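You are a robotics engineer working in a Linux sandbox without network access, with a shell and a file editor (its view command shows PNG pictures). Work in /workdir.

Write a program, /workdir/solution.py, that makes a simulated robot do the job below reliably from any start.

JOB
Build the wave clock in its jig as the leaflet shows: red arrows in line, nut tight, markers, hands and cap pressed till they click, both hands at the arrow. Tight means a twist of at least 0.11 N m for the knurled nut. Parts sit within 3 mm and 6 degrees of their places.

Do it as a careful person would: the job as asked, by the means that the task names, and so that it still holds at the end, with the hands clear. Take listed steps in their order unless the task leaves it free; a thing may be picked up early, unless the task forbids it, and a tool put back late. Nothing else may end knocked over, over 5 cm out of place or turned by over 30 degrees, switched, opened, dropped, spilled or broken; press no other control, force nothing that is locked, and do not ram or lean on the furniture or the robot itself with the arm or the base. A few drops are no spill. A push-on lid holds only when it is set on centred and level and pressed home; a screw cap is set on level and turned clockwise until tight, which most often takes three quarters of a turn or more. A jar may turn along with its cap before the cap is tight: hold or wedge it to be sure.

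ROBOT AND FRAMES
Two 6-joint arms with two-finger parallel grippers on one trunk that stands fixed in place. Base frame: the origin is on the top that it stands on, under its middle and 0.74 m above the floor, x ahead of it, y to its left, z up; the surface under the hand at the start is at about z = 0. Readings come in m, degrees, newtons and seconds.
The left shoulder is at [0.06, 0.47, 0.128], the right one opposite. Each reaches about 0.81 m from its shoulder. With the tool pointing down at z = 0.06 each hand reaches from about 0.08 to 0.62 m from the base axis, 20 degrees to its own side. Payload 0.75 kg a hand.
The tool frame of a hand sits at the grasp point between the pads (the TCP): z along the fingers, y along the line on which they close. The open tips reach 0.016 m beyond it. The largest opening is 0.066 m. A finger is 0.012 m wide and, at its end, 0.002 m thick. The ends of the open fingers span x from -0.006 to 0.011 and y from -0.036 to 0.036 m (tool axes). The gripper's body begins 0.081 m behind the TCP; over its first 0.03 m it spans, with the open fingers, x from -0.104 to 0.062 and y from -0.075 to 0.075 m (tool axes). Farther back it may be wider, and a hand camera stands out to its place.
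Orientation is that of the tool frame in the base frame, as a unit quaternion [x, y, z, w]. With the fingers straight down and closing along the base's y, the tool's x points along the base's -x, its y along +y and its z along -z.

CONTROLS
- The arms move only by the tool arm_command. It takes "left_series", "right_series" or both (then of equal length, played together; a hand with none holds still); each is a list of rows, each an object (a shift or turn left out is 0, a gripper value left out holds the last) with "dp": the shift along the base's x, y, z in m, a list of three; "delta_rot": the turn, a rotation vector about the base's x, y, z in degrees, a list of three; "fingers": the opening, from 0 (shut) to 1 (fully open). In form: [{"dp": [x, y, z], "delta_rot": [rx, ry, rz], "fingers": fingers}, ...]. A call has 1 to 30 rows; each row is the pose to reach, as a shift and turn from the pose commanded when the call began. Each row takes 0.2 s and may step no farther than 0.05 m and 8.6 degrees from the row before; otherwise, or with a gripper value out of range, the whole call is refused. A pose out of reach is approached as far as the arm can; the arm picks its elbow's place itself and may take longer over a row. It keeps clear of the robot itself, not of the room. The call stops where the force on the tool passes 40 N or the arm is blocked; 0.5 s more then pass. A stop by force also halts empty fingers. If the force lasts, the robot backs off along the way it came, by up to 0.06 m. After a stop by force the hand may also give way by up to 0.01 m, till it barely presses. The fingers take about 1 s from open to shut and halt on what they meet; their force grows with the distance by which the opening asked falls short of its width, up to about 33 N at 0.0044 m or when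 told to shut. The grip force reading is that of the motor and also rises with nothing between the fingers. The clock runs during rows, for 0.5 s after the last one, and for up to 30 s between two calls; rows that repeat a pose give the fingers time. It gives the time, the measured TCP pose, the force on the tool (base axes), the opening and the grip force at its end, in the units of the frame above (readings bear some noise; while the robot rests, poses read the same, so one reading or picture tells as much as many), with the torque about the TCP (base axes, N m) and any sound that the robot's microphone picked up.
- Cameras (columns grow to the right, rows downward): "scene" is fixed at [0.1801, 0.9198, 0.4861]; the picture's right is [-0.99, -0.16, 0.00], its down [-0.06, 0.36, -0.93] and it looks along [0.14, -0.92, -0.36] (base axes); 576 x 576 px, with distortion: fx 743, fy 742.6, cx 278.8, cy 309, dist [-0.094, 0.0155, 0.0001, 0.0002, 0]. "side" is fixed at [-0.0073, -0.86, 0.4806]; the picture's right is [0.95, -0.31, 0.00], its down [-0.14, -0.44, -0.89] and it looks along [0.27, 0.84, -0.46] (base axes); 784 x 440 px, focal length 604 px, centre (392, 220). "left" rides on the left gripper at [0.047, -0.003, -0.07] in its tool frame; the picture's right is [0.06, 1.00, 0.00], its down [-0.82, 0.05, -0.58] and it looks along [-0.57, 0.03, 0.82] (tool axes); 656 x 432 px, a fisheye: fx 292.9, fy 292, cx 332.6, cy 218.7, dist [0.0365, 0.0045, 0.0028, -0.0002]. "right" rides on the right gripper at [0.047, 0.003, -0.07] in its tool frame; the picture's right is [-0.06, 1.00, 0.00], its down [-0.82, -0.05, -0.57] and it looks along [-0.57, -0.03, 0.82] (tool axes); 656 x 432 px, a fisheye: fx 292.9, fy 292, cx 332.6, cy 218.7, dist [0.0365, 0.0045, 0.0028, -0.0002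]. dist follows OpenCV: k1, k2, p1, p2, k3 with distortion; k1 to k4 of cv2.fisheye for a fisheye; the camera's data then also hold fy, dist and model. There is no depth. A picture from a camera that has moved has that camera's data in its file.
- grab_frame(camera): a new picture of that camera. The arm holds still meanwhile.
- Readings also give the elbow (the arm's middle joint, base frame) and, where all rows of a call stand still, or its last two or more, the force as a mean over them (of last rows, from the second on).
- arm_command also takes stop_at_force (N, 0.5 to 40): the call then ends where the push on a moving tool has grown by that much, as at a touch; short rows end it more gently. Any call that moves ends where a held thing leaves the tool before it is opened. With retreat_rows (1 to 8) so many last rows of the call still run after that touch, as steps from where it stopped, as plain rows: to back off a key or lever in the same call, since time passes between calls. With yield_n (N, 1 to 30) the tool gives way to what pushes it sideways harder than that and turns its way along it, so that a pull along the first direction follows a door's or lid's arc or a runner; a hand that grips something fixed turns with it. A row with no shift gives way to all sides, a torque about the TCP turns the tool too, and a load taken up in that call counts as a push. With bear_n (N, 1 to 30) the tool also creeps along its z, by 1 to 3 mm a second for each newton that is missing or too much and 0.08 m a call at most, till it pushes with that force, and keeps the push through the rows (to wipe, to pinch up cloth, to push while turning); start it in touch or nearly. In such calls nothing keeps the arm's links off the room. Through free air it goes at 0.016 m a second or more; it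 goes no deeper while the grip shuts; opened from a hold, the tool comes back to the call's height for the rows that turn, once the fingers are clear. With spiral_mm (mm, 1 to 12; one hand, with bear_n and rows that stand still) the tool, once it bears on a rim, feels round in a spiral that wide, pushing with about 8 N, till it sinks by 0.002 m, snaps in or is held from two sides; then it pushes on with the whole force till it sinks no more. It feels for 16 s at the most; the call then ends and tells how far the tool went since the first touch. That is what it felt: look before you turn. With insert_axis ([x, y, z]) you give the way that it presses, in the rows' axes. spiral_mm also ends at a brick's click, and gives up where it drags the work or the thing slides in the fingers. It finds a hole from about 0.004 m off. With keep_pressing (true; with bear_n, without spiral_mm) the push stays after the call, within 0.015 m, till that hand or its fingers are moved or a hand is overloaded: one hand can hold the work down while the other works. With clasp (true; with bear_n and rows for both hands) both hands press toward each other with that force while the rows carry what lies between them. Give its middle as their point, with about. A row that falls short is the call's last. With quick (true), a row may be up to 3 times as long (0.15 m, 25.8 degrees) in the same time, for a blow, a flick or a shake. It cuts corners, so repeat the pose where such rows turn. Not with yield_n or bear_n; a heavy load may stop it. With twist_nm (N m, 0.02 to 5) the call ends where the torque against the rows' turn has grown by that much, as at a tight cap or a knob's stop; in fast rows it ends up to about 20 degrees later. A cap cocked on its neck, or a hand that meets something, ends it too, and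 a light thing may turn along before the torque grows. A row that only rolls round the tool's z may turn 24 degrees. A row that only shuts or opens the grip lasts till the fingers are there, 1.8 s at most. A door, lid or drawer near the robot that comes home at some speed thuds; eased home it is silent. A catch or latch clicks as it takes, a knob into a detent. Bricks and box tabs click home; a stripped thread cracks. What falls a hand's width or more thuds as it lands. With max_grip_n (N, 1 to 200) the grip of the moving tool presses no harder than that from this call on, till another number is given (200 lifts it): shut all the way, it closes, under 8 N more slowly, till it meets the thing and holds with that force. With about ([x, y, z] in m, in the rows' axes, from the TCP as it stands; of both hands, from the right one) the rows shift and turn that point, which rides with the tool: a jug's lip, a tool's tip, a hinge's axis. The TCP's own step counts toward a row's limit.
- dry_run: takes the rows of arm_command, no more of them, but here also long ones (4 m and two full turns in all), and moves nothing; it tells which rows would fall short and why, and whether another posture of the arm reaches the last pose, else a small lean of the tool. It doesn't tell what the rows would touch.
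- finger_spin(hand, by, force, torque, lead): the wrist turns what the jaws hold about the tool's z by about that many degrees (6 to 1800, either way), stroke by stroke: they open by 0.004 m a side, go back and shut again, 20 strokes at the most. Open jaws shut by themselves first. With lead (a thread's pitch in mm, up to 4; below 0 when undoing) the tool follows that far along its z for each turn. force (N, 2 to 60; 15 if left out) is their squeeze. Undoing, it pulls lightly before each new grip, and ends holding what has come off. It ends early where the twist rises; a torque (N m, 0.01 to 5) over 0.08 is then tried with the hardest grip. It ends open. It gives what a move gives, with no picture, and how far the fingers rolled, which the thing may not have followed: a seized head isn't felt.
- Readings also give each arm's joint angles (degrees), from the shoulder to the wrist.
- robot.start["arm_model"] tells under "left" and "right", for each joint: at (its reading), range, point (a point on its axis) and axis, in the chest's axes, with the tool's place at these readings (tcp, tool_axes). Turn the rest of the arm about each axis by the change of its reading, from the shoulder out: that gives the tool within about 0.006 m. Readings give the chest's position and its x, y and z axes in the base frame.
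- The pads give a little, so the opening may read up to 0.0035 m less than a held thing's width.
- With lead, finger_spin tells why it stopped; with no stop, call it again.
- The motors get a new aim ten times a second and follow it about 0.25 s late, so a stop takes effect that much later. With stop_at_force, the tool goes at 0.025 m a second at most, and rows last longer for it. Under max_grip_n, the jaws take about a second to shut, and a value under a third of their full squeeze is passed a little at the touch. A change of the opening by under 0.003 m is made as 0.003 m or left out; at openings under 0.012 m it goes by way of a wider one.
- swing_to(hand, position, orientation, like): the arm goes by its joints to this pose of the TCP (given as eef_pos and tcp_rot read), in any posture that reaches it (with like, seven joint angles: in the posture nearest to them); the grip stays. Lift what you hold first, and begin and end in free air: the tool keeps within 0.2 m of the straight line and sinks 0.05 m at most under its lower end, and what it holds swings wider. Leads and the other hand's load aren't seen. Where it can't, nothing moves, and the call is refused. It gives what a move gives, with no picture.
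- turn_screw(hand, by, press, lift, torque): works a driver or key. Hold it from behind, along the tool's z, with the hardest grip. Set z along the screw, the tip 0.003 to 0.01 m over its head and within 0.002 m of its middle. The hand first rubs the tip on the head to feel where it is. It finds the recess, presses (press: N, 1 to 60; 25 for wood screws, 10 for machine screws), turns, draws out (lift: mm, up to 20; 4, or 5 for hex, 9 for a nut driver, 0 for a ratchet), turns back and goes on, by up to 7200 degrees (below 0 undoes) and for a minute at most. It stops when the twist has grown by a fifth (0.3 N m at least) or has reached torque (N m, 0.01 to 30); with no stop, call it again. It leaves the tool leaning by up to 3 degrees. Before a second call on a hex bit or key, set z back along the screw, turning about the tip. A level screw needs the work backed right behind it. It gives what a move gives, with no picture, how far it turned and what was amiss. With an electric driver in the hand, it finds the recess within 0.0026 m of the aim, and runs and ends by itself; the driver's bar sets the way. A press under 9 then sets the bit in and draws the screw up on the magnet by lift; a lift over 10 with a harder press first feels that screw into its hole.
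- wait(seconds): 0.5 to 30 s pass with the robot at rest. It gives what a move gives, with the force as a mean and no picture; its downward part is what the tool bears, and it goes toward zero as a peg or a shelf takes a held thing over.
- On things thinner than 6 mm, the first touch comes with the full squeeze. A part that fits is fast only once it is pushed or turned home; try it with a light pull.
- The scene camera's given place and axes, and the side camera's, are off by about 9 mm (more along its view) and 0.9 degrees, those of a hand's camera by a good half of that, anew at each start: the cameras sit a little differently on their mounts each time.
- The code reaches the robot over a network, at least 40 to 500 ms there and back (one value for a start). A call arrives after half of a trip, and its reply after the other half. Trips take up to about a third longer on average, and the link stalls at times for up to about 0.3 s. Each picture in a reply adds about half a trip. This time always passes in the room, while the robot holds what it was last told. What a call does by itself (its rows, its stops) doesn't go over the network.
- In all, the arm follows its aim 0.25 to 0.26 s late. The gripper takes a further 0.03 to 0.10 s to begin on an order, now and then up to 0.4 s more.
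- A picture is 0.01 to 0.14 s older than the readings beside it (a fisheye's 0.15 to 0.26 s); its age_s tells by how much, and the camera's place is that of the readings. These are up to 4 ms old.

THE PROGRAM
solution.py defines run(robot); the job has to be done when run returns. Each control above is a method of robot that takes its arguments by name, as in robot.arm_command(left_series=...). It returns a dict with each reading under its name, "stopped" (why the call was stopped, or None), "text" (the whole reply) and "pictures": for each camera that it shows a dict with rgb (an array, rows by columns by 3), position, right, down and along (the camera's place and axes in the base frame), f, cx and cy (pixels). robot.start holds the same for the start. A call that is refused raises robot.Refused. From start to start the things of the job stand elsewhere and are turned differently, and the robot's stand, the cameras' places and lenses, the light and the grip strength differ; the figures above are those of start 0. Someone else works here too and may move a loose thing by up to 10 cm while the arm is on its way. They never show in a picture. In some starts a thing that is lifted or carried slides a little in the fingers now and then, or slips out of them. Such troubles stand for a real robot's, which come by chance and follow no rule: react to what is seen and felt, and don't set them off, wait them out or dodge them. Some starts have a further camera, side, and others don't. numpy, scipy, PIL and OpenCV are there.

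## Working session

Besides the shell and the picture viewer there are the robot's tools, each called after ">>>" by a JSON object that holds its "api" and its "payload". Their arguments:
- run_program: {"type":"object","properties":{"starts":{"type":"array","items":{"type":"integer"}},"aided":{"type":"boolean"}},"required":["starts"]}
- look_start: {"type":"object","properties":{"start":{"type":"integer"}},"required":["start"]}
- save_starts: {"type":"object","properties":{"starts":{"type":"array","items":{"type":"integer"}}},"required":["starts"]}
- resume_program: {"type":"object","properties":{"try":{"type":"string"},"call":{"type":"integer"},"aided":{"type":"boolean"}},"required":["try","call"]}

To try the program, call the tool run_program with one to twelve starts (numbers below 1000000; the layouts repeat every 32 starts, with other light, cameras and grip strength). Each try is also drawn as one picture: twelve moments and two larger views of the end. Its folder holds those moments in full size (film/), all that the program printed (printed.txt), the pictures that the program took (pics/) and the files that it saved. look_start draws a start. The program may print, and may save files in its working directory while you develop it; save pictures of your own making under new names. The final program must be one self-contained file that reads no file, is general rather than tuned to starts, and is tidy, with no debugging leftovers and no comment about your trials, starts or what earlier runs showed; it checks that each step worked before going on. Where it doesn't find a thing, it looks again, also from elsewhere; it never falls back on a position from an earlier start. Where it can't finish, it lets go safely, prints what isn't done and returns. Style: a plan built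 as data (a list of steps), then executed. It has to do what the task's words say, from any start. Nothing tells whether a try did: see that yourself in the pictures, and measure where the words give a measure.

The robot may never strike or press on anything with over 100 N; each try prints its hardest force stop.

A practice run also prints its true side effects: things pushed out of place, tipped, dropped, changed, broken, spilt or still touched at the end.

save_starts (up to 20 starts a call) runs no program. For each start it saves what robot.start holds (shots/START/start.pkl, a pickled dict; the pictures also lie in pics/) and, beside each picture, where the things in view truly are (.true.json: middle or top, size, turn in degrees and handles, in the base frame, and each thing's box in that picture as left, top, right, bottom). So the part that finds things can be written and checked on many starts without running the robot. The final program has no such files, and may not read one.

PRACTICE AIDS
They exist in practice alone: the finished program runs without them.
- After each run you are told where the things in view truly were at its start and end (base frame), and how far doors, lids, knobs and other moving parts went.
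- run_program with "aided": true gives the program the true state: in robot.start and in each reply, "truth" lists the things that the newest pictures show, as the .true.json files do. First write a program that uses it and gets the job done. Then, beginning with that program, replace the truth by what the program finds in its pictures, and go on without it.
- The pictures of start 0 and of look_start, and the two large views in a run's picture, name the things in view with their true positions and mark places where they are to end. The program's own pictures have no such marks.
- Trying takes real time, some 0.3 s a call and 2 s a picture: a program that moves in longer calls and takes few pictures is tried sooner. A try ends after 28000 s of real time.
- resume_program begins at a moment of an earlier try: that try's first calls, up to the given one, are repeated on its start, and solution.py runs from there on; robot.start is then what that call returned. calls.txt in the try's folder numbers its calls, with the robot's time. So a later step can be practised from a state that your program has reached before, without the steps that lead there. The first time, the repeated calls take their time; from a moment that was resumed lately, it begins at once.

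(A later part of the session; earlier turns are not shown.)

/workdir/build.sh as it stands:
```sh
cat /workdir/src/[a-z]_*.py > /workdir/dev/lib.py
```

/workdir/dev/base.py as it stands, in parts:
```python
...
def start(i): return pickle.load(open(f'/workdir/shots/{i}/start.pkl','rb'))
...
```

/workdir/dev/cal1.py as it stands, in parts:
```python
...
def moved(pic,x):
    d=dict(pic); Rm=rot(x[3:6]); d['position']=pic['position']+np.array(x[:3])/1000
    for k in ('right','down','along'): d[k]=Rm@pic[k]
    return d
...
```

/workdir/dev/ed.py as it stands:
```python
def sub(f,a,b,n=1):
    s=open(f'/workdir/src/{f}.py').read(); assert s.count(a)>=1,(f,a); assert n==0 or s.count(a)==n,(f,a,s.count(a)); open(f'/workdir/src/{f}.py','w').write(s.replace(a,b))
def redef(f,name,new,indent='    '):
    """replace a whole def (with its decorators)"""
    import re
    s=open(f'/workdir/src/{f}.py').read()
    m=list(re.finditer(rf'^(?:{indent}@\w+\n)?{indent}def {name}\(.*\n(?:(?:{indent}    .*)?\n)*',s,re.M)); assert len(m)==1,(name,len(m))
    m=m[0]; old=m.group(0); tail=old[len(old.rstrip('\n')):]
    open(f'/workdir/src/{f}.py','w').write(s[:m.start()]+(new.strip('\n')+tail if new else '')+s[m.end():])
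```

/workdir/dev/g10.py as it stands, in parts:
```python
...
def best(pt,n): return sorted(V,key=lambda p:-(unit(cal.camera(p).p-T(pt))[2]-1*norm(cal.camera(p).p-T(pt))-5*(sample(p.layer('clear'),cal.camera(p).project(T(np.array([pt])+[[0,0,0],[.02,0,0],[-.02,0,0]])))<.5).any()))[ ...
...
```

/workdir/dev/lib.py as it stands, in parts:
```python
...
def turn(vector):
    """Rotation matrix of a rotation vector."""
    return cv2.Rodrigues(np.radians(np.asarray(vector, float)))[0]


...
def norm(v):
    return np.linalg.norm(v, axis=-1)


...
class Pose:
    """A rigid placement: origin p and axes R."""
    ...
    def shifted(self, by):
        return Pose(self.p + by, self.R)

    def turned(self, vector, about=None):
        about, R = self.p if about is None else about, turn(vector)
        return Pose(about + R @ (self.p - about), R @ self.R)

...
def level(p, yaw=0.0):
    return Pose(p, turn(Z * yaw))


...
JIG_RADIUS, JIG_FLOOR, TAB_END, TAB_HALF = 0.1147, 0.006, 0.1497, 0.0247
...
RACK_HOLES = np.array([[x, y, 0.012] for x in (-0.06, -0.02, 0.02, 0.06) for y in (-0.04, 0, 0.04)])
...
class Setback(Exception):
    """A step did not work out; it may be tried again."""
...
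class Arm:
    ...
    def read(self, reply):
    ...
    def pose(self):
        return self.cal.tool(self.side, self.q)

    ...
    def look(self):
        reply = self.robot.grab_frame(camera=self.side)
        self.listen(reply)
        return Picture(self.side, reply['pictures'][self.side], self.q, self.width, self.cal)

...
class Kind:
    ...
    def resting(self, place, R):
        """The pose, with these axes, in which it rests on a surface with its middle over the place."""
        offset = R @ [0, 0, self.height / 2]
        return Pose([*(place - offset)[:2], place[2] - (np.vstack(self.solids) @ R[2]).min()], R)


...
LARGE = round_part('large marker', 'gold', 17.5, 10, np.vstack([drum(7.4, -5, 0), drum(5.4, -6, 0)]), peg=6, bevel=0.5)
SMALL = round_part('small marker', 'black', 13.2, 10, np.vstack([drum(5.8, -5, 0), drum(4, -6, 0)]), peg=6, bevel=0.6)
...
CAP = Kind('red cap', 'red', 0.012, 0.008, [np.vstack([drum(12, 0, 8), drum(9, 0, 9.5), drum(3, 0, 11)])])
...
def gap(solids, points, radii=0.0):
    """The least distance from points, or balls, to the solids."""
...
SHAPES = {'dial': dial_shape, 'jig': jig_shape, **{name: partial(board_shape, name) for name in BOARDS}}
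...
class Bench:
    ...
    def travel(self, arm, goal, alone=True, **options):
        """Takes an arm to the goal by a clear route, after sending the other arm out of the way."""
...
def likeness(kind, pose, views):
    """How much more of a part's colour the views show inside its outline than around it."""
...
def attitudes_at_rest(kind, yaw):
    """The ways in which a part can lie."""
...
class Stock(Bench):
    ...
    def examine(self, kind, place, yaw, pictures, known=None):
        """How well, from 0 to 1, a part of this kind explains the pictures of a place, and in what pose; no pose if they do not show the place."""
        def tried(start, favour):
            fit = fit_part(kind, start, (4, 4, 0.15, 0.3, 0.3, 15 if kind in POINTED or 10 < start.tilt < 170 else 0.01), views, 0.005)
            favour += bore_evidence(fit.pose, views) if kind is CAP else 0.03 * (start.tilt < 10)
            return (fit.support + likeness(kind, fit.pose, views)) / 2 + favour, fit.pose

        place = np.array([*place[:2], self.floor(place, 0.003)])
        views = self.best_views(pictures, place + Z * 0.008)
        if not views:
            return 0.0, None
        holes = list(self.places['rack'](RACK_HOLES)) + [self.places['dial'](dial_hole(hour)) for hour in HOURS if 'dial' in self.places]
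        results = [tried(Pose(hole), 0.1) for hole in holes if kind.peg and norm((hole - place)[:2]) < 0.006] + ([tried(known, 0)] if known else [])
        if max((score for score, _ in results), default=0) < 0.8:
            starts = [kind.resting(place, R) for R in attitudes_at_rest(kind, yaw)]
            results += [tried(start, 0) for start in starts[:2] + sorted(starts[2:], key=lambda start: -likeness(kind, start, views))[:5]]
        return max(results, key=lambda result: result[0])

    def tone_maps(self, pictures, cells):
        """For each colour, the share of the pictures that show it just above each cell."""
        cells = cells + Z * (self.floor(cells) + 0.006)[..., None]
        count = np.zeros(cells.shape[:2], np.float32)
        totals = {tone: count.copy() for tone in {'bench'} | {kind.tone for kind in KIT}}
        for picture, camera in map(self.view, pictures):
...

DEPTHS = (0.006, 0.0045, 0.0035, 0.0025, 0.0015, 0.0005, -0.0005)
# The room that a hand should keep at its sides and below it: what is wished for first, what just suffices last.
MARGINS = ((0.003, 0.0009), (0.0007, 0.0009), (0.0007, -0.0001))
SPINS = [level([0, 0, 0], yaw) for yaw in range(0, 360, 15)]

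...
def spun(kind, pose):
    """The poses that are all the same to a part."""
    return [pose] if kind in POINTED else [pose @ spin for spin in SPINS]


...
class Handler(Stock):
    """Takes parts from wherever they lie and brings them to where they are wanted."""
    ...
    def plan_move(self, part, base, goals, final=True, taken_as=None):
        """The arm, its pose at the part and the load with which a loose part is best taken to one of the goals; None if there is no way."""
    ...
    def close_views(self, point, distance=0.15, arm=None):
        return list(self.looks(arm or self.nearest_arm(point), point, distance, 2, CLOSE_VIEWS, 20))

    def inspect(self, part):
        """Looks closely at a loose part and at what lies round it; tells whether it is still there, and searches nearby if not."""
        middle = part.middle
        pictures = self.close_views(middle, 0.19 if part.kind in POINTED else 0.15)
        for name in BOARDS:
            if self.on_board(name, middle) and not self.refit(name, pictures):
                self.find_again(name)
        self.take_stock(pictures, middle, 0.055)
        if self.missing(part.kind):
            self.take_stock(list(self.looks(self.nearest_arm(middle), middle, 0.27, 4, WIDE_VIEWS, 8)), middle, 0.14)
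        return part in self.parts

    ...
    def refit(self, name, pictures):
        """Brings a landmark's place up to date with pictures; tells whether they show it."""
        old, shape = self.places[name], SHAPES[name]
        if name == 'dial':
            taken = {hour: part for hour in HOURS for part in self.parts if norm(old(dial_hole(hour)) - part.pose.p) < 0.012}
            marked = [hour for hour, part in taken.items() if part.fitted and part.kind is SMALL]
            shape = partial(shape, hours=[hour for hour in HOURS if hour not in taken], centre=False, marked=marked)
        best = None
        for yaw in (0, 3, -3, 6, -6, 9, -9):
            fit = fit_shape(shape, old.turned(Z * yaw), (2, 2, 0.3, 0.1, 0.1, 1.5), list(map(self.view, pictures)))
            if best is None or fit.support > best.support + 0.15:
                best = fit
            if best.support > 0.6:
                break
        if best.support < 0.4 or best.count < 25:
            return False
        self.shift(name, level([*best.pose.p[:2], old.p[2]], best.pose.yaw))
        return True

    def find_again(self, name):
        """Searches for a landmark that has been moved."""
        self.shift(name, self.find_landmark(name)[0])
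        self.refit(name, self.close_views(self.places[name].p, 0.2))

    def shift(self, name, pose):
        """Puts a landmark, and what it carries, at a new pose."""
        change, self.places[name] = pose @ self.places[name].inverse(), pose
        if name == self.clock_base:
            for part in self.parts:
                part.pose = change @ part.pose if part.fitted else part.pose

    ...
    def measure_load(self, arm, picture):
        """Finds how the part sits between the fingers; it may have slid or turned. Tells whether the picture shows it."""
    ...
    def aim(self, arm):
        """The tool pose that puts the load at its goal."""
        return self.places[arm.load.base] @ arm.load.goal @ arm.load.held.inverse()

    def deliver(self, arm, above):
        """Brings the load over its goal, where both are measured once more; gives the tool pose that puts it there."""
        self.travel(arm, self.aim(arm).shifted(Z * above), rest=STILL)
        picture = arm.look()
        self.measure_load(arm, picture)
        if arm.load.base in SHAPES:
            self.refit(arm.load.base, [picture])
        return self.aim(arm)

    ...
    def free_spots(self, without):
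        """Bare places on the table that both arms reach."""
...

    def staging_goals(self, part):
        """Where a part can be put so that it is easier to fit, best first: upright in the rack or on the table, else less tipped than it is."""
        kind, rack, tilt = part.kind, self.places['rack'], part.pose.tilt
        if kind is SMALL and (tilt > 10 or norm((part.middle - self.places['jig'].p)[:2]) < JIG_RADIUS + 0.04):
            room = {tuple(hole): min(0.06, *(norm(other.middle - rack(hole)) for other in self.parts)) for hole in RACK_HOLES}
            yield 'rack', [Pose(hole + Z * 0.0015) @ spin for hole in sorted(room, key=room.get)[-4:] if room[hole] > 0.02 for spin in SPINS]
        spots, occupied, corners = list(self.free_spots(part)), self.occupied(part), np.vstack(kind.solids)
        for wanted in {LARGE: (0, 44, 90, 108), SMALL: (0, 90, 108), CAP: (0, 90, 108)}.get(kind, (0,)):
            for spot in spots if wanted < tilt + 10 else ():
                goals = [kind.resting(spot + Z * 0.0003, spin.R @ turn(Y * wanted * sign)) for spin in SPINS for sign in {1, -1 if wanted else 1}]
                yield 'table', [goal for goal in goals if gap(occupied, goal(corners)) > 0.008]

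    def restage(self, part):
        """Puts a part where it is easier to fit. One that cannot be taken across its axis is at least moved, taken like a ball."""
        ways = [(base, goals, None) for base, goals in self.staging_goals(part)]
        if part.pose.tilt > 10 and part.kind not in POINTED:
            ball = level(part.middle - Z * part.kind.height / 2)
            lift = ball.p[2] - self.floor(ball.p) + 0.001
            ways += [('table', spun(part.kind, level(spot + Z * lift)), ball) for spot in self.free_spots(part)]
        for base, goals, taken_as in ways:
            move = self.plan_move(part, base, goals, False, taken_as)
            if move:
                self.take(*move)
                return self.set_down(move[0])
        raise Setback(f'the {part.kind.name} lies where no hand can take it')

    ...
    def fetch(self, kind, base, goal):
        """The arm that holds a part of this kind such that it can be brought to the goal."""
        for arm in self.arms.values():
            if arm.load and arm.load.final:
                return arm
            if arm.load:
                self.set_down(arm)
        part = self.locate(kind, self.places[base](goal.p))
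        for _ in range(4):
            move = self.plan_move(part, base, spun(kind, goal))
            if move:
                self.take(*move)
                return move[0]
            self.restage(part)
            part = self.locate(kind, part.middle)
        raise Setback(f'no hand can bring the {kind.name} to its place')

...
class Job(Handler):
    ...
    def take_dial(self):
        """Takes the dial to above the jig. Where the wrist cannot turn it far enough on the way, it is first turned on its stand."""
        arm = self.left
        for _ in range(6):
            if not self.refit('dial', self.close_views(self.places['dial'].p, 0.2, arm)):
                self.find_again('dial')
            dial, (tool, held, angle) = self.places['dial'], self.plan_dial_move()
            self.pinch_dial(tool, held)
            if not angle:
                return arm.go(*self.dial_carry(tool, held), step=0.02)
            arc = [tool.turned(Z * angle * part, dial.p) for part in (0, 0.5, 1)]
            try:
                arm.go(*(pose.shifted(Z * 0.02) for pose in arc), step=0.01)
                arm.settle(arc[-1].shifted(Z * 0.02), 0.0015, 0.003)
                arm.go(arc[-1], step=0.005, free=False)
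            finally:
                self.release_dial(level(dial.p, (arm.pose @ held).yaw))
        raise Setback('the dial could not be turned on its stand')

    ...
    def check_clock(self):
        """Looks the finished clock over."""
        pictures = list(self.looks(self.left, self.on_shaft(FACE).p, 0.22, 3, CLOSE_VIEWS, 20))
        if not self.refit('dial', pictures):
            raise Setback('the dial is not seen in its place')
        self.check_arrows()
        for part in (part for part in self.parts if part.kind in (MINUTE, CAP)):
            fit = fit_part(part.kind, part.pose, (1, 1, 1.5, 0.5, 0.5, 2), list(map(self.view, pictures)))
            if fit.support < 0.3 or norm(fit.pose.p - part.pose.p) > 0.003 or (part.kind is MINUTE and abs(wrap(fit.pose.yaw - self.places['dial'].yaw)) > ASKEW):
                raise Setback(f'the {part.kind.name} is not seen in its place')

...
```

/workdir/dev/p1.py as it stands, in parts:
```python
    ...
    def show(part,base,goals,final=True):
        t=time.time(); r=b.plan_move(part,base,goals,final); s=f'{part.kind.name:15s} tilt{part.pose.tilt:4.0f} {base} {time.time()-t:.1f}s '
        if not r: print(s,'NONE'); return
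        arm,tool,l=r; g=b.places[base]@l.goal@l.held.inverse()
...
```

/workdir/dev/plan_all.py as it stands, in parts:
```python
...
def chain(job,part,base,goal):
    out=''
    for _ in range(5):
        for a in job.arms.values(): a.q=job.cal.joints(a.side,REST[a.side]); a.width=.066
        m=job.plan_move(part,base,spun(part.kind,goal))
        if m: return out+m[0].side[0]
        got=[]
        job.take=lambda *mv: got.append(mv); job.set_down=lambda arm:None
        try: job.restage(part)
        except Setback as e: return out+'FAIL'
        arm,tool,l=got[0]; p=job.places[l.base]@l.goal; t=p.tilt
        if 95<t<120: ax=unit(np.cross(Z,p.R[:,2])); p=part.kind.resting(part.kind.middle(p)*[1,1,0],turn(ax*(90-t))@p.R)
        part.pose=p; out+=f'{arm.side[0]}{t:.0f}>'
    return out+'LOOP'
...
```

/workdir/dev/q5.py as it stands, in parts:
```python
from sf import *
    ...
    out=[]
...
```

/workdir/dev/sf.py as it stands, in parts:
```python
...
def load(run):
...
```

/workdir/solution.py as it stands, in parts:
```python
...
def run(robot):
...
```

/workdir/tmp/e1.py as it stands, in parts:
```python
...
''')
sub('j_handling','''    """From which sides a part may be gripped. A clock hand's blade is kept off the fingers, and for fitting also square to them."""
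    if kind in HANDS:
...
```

```bash
cd /workdir; python3 - <<'E'
import sys; sys.path.insert(0,'/workdir/dev')
from ed import *
sub('i_stock','''        results = [tried(Pose(hole), 0.1) for hole in holes if kind.peg and norm((hole - place)[:2]) < 0.006] + ([tried(known, 0)] if known else [])
        if max((score for score, _ in results), default=0) < 0.8:
            starts = [kind.resting(place, R) for R in attitudes_at_rest(kind, yaw)]
            results += [tried(start, 0) for start in starts[:2] + sorted(starts[2:], key=lambda start: -likeness(kind, start, views))[:5]]
''','''        starts = [kind.resting(place, R) for R in attitudes_at_rest(kind, yaw)]
        results = [tried(Pose(hole), 0.1) for hole in holes if kind.peg and norm((hole - place)[:2]) < 0.006]
        if known and min(abs(start.tilt - known.tilt) for start in starts) < 5:
            results.append(tried(known, 0))
        if kind is CAP:
            results += [tried(start, 0) for start in starts]
        elif max((score for score, _ in results), default=0) < 0.8:
            results += [tried(start, 0) for start in starts[:2] + sorted(starts[2:], key=lambda start: -likeness(kind, start, views))[:5]]
''')
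redef('j_handling','staging_goals','''
    def staging_goals(self, part):
        """Where a part can be put so that it is easier to fit, best first: upright in the rack or on the table, else less tipped, else better turned."""
        kind, rack, tilt = part.kind, self.places['rack'], part.pose.tilt
        if kind is SMALL and (tilt > 10 or norm((part.middle - self.places['jig'].p)[:2]) < JIG_RADIUS + 0.04):
            room = {tuple(hole): min(0.06, *(norm(other.middle - rack(hole)) for other in self.parts)) for hole in RACK_HOLES}
            yield 'rack', [Pose(hole + Z * 0.0015) @ spin for hole in sorted(room, key=room.get)[-4:] if room[hole] > 0.02 for spin in SPINS]
        occupied, corners, better = self.occupied(part), np.vstack(kind.solids), []
        for wanted, spot in itertools.product((wanted for wanted in RELEASE_TILTS.get(kind, (0,)) if wanted < tilt + 10), self.free_spots(part)):
            goals = [kind.resting(spot + Z * 0.0003, spin.R @ turn(Y * wanted * sign)) for spin in SPINS for sign in {1, -1 if wanted else 1}]
            goals = [goal for goal in goals if gap(occupied, goal(corners)) > 0.008]
            if wanted > max(0, tilt - 10):
                goals = [goal for goal in goals if self.plan_move(part, 'table', [pose for pose in better if norm(pose.p - spot) < 0.02], False, goal)]
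            else:
                better += goals
            yield 'table', goals
''')
sub('j_handling','''        ways = [(base, goals, None) for base, goals in self.staging_goals(part)]
''','''        ways = ((base, goals, None) for base, goals in self.staging_goals(part))
''')
sub('j_handling','''            ways += [('table', spun(part.kind, level(spot + Z * lift)), ball) for spot in self.free_spots(part)]
''','''            ways = itertools.chain(ways, (('table', spun(part.kind, level(spot + Z * lift)), ball) for spot in self.free_spots(part)))
''')
sub('j_handling','''SPINS = [level''','''# How far a part may be tipped when it is let go of on the table. From an angle at which it cannot rest, it falls back to the one before.
RELEASE_TILTS = {LARGE: (0, 44, 90, 108), SMALL: (0, 90, 108), CAP: (0, 20, 90, 108)}
SPINS = [level''')
sub('j_handling','''        for _ in range(4):
            move = self.plan_move(part, base, spun(kind, goal))''','''        for _ in range(7):
            move = self.plan_move(part, base, spun(kind, goal))''')
E
sh build.sh; cd dev; sed -i 's/if 95<t<120: ax=unit(np.cross(Z,p.R\[:,2\])); p=part.kind.resting(part.kind.middle(p)\*\[1,1,0\],turn(ax\*(90-t))@p.R)/if 95<t<120 or 10<t<30: ax=unit(np.cross(Z,p.R[:,2])); p=part.kind.resting(part.kind.middle(p)*[1,1,0],turn(ax*(90*(t>50)-t))@p.R)/' plan_all.py
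python3 q5.py "red cap" | cut -c1-200
(CAPT=180 python3 plan_all.py 040_34 041_35 040_36 037_37 041_38 035_8 037_41 041_42 041_44 041_45 036_14 > ../tmp/pa1.txt 2>&1 &  CAPT=90 python3 plan_all.py 037_47 041_48 037_49 040_51 037_52 041_53 036_22 037_55 037_56 040_60 041_61 > ../tmp/pa2.txt 2>&1; wait); cat ../tmp/pa1.txt ../tmp/pa2.txt | sed -E 's/ (sm|la|ho1?|mi):r0>l//g' | cut -c1-200
```

```text
34 107:0.83t0z8>0.83t0z8 836:0.89t0z8>0.88t0z8
36 99:0.85t0z-0>0.84t0z-0 910:1.00t0z0>0.99t0z0
51 100:0.84t0z0>0.84t0z0 937:0.96t0z0>0.96t0z0
60 103:0.85t0z8>0.84t0z8 267:0.88t0z8>0.89t0z8 652:0.78t0z8>0.79t0z8 907:0.92t0z8>0.92t0z8
35 99:0.64t90z6>0.93t180z11 242:0.71t0z0>0.96t180z11 815:0.78t0z0>1.02t180z11 911:0.73t0z-0>1.02t140z10 1018:0.71t0z-0>1.01t140z10
38 100:0.78t0z0>0.78t0z0 886:0.97t0z-0>0.97t0z-0
42 102:0.89t0z-0>0.88t0z-0 714:0.99t0z-0>0.99t0z-0
44 100:0.85t0z8>0.85t0z8 853:0.93t0z8>0.91t0z8
45 100:0.89t0z0>0.88t0z0 115:0.81t0z0>0.82t0z0
48 99:0.91t0z0>0.94t0z0 832:0.97t0z0>0.95t0z0
53 99:0.92t0z0>0.91t0z0 833:0.98t0z0>0.97t0z0
61 99:0.83t90z6>0.89t90z6
040_34 clr re180:r90>l20>l cpu35
041_35 la44:l re180:r90>r20>l cpu30
040_36 clr la44:r0>l sm90:r0>r re180:r90>r20>l cpu33
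037_37 clr re180:r90>r0>l cpu31
041_38 sm180:r90>r90>r0>r re180:r90>r20>l cpu58
035_8 re180:r90>r20>l cpu27
037_41 ho1:r re180:r90>l90>r20>l cpu77
041_42 re180:r90>r20>l cpu22
041_44 re180:r90>r20>l cpu27
041_45 la44:r re180:r90>r0>l cpu32
036_14 clr re180:r90>r20>l cpu33
037_47 clr la44:r la44:r0>l re90:r0>l cpu34
041_48 sm53:r re90:r0>l cpu26
037_49 la44:r re90:r0>l cpu25
040_51 sm180:r90>r90>l0>r sm180:r90>r0>l re90:r0>l cpu61
037_52 la44:l re90:r0>l cpu25
041_53 clr la44:r0>l re90:r0>l cpu25
036_22 sm90:r90>r0>r re90:r0>l cpu48
037_55 clr re90:r90>r20>l cpu58
037_56 sm90:r90>r0>r ho1:r re90:r0>l cpu50
040_60 clr la44:r sm90:r0>r re90:r0>l cpu25
041_61 clr sm53:r0>r re90:r0>l cpu157
```

```bash
cd /workdir/dev; cat > q7.py <<'E'
import sys,time,lib
from lib import *
pm,pa=Handler.plan_move,Handler.passable; C=[0,0]
def passable(s,arm,*t):
    r=pa(s,arm,*t); C[r]+=1; return r
def plan_move(s,part,*a,**k):
    t=time.process_time(); C[:]=0,0; r=pm(s,part,*a,**k); t=time.process_time()-t
    if t>3: print(part.kind.name,part.pose.p.round(3),round(part.pose.tilt),a[0],r and r[0].side,'%.0f s'%t,'routes failed/ok',C)
    return r
Handler.plan_move,Handler.passable=plan_move,passable
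sys.argv=['x','041_61']; exec(open('plan_all.py').read())
E
CAPT=90 python3 q7.py
```

```text
041_61 clr sm53:r0>r sm:r0>l ho:r0>l re90:r0>l cpu171
```

```bash
cd /workdir/dev; cat > q8.py <<'E'
import sys,cProfile,pstats
sys.argv=['x','041_61']
cProfile.run(open('plan_all.py').read(),'/tmp/prof')
pstats.Stats('/tmp/prof').sort_stats('cumtime').print_stats(14)
E
CAPT=90 python3 q8.py | cut -c1-150 | tail -22
```

```text
         258738393 function calls (258716898 primitive calls) in 263.459 seconds

   Ordered by: cumulative time
   List reduced from 2300 to 14 due to restriction <14>

   ncalls  tottime  percall  cumtime  percall filename:lineno(function)
    409/1    0.005    0.000  263.511  263.511 {built-in method builtins.exec}
      180    0.260    0.001  262.006    1.456 /workdir/dev/lib.py:1553(plan_move)
       18    0.005    0.000  260.209   14.456 <string>:4(chain)
        5    0.006    0.001  231.789   46.358 /workdir/dev/lib.py:1757(restage)
       18    0.000    0.000  217.503   12.084 /workdir/dev/lib.py:1759(<genexpr>)
       18    0.108    0.006  217.503   12.084 /workdir/dev/lib.py:1741(staging_goals)
   160331    2.933    0.000  187.022    0.001 /workdir/dev/lib.py:1044(gap)
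  4984952   59.501    0.000  172.493    0.000 /workdir/dev/lib.py:1003(distance)
   199444    1.812    0.000  157.598    0.001 {built-in method builtins.sorted}
     7044    0.366    0.000  127.001    0.018 /workdir/dev/lib.py:1532(deepest_grips)
  4190008    2.643    0.000  118.010    0.000 /workdir/dev/lib.py:1048(<genexpr>)
      595    0.004    0.000   93.312    0.157 /workdir/dev/lib.py:1548(passable)
 5702/633    0.029    0.000   93.243    0.147 {built-in method builtins.all}
     1785    0.040    0.000   93.241    0.052 /workdir/dev/lib.py:1551(<genexpr>)
```

```bash
cd /workdir; python3 - <<'E'
import sys; sys.path.insert(0,'/workdir/dev')
from ed import *
sub('j_handling','''            if wanted > max(0, tilt - 10):
                goals = [goal for goal in goals if self.plan_move(part, 'table', [pose for pose in better if norm(pose.p - spot) < 0.02], False, goal)]
            else:
                better += goals
''','''            if wanted <= max(0, tilt - 10):
                better += goals
            elif self.plan_move(part, 'table', goals, False):
                goals = [goal for goal in goals if self.plan_move(part, 'table', [pose for pose in better if norm(pose.p - spot) < 0.02], False, goal)]
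''')
E
sh build.sh; cd dev; CAPT=90 python3 plan_all.py 041_61 037_55; grep -h -c "" ../runs/041*/log.txt | tr '\n' ' '; python3 - <<'E'
# how often does the refit in deliver fail?
import re,glob
for f in sorted(glob.glob('/workdir/runs/04[01]*/log.txt')):
    L=open(f).read().split('\n'); sup={}
    for i,l in enumerate(L):
        m=re.match(r'#(\d+) +fit refit (\w+) .*sup ([\d.]+)/(\d+)',l)
        if m: sup.setdefault((m[1],m[2]),[]).append((float(m[3]),int(m[4])))
    print(f[14:25],[(k,max(v)) for k,v in sup.items() if max(v)[0]<0.5 or max(v)[1]<30])
E
```

```text
041_61 clr sm53:r0>r sm:r0>l ho:r0>l re90:r0>l cpu35
037_55 clr la:r0>l sm:r0>l ho1:r0>l re90:r90>r20>l cpu82
456 397 328 376 181 360 395 398 040_start34 [(('122', 'jig_shape'), (0.38, 36)), (('150', 'jig_shape'), (0.49, 41)), (('190', 'board_shape'), (0.83, 20)), (('477', 'board_shape'), (0.47, 66)), (('580', 'dial_shape'), (0.62, 16)), (('618', 'board_shape'), (0.46, 61)), (('625', 'dial_shape'), (0.75, 24))]
040_start35 []
040_start36 [(('115', 'jig_shape'), (0.4, 40)), (('552', 'dial_shape'), (0.76, 28)), (('689', 'dial_shape'), (0.55, 23)), (('829', 'dial_shape'), (0.72, 29))]
040_start38 []
040_start45 []
040_start48 []
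040_start51 [(('116', 'jig_shape'), (0.46, 48)), (('629', 'dial_shape'), (0.74, 28))]
040_start60 [(('507', 'dial_shape'), (0.75, 24)), (('687', 'dial_shape'), (0.68, 21)), (('751', 'dial_shape'), (0.79, 23)), (('833', 'dial_shape'), (0.56, 27))]
041_start35 [(('114', 'jig_shape'), (0.41, 42)), (('692', 'dial_shape'), (0.83, 25)), (('960', 'dial_shape'), (0.04, 2)), (('1027', 'dial_shape'), (0.09, 9)), (('1064', 'dial_shape'), (0.16, 15))]
041_start38 [(('541', 'dial_shape'), (0.74, 29)), (('603', 'dial_shape'), (0.6, 29)), (('624', 'dial_shape'), (0.59, 23))]
041_start42 []
041_start44 [(('579', 'dial_shape'), (0.84, 27))]
041_start45 []
041_start48 [(('114', 'jig_shape'), (0.42, 45)), (('509', 'board_shape'), (0.89, 17)), (('570', 'dial_shape'), (0.41, 24))]
041_start53 [(('117', 'jig_shape'), (0.37, 36)), (('178', 'board_shape'), (0.73, 11)), (('498', 'dial_shape'), (0.78, 29)), (('542', 'dial_shape'), (0.59, 24)), (('562', 'dial_shape'), (0.51, 29)), (('585', 'dial_shape'), (0.56, 19))]
041_start61 [(('186', 'board_shape'), (0.5, 12)), (('615', 'dial_shape'), (0.96, 27)), (('674', 'dial_shape'), (0.66, 25)), (('724', 'dial_shape'), (0.87, 26)), (('752', 'dial_shape'), (0.57, 27))]
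```

```bash
cd /workdir; grep -n "self.refit" src/*.py | cut -c1-170; python3 - <<'E'
import sys; sys.path.insert(0,'/workdir/dev')
from ed import *
sub('j_handling','''"""Brings a landmark's place up to date with pictures; tells whether they show it."""''','''"""Brings a landmark's place up to date with pictures; gives the share of its edges that they show."""''')
sub('j_handling','''        if best.support < 0.4 or best.count < 25:
            return False
        self.shift(name, level([*best.pose.p[:2], old.p[2]], best.pose.yaw))
        return True
''','''        if best.support > SEEN and best.count >= 25:
            self.shift(name, level([*best.pose.p[:2], old.p[2]], best.pose.yaw))
        return best.support
''')
sub('j_handling',"and not self.refit(name, pictures):","and self.refit(name, pictures) < SEEN:")
sub('j_handling','''        if arm.load.base in SHAPES:
            self.refit(arm.load.base, [picture])
''','''        if base in SHAPES and self.refit(base, [picture]) < SEEN / 2:
            if self.refit(base, self.close_views(self.places[base].p, 0.2, arm)) < SEEN:
                self.find_again(base)
            self.travel(arm, self.aim(arm).shifted(Z * above))
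''')
sub('j_handling',"        picture = arm.look()\n        self.measure_load(arm, picture)","        base, picture = arm.load.base, arm.look()\n        self.measure_load(arm, picture)")
sub('j_handling','''        """Searches for a landmark that has been moved."""
''','''        """Searches for a landmark that has been moved."""
        if name == self.clock_base and any(part.fitted for part in self.parts):
            raise Setback('the clock is not seen in its place')
''')
sub('k_job',"if not self.refit('dial', self.close_views(self.places['dial'].p, 0.2, arm)):","if self.refit('dial', self.close_views(self.places['dial'].p, 0.2, arm)) < SEEN:")
sub('k_job',"if not self.refit('dial', pictures):","if self.refit('dial', pictures) < SEEN:")
sub('j_handling','''DEPTHS = (''','''# A landmark counts as seen in its place if this share of its edges is found.
SEEN = 0.4
DEPTHS = (''')
E
sh build.sh; python3 -c "
import sys; sys.path.insert(0,'dev'); import tr"; cat solution.py
```

```text
src/j_handling.py:126:            if self.on_board(name, middle) and not self.refit(name, pictures):
src/j_handling.py:167:        self.refit(name, self.close_views(self.places[name].p, 0.2))
src/j_handling.py:248:            self.refit(arm.load.base, [picture])
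src/k_job.py:207:            if not self.refit('dial', self.close_views(self.places['dial'].p, 0.2, arm)):
src/k_job.py:286:        self.refit('dial', pictures)
src/k_job.py:303:        self.refit('dial', self.close_views(nut.pose.p, 0.15, arm))
src/k_job.py:446:        if not self.refit('dial', pictures):
import sys
sys.path.insert(0, '/workdir/dev')
import tr
def run(robot):
    tr.drive(robot)
```

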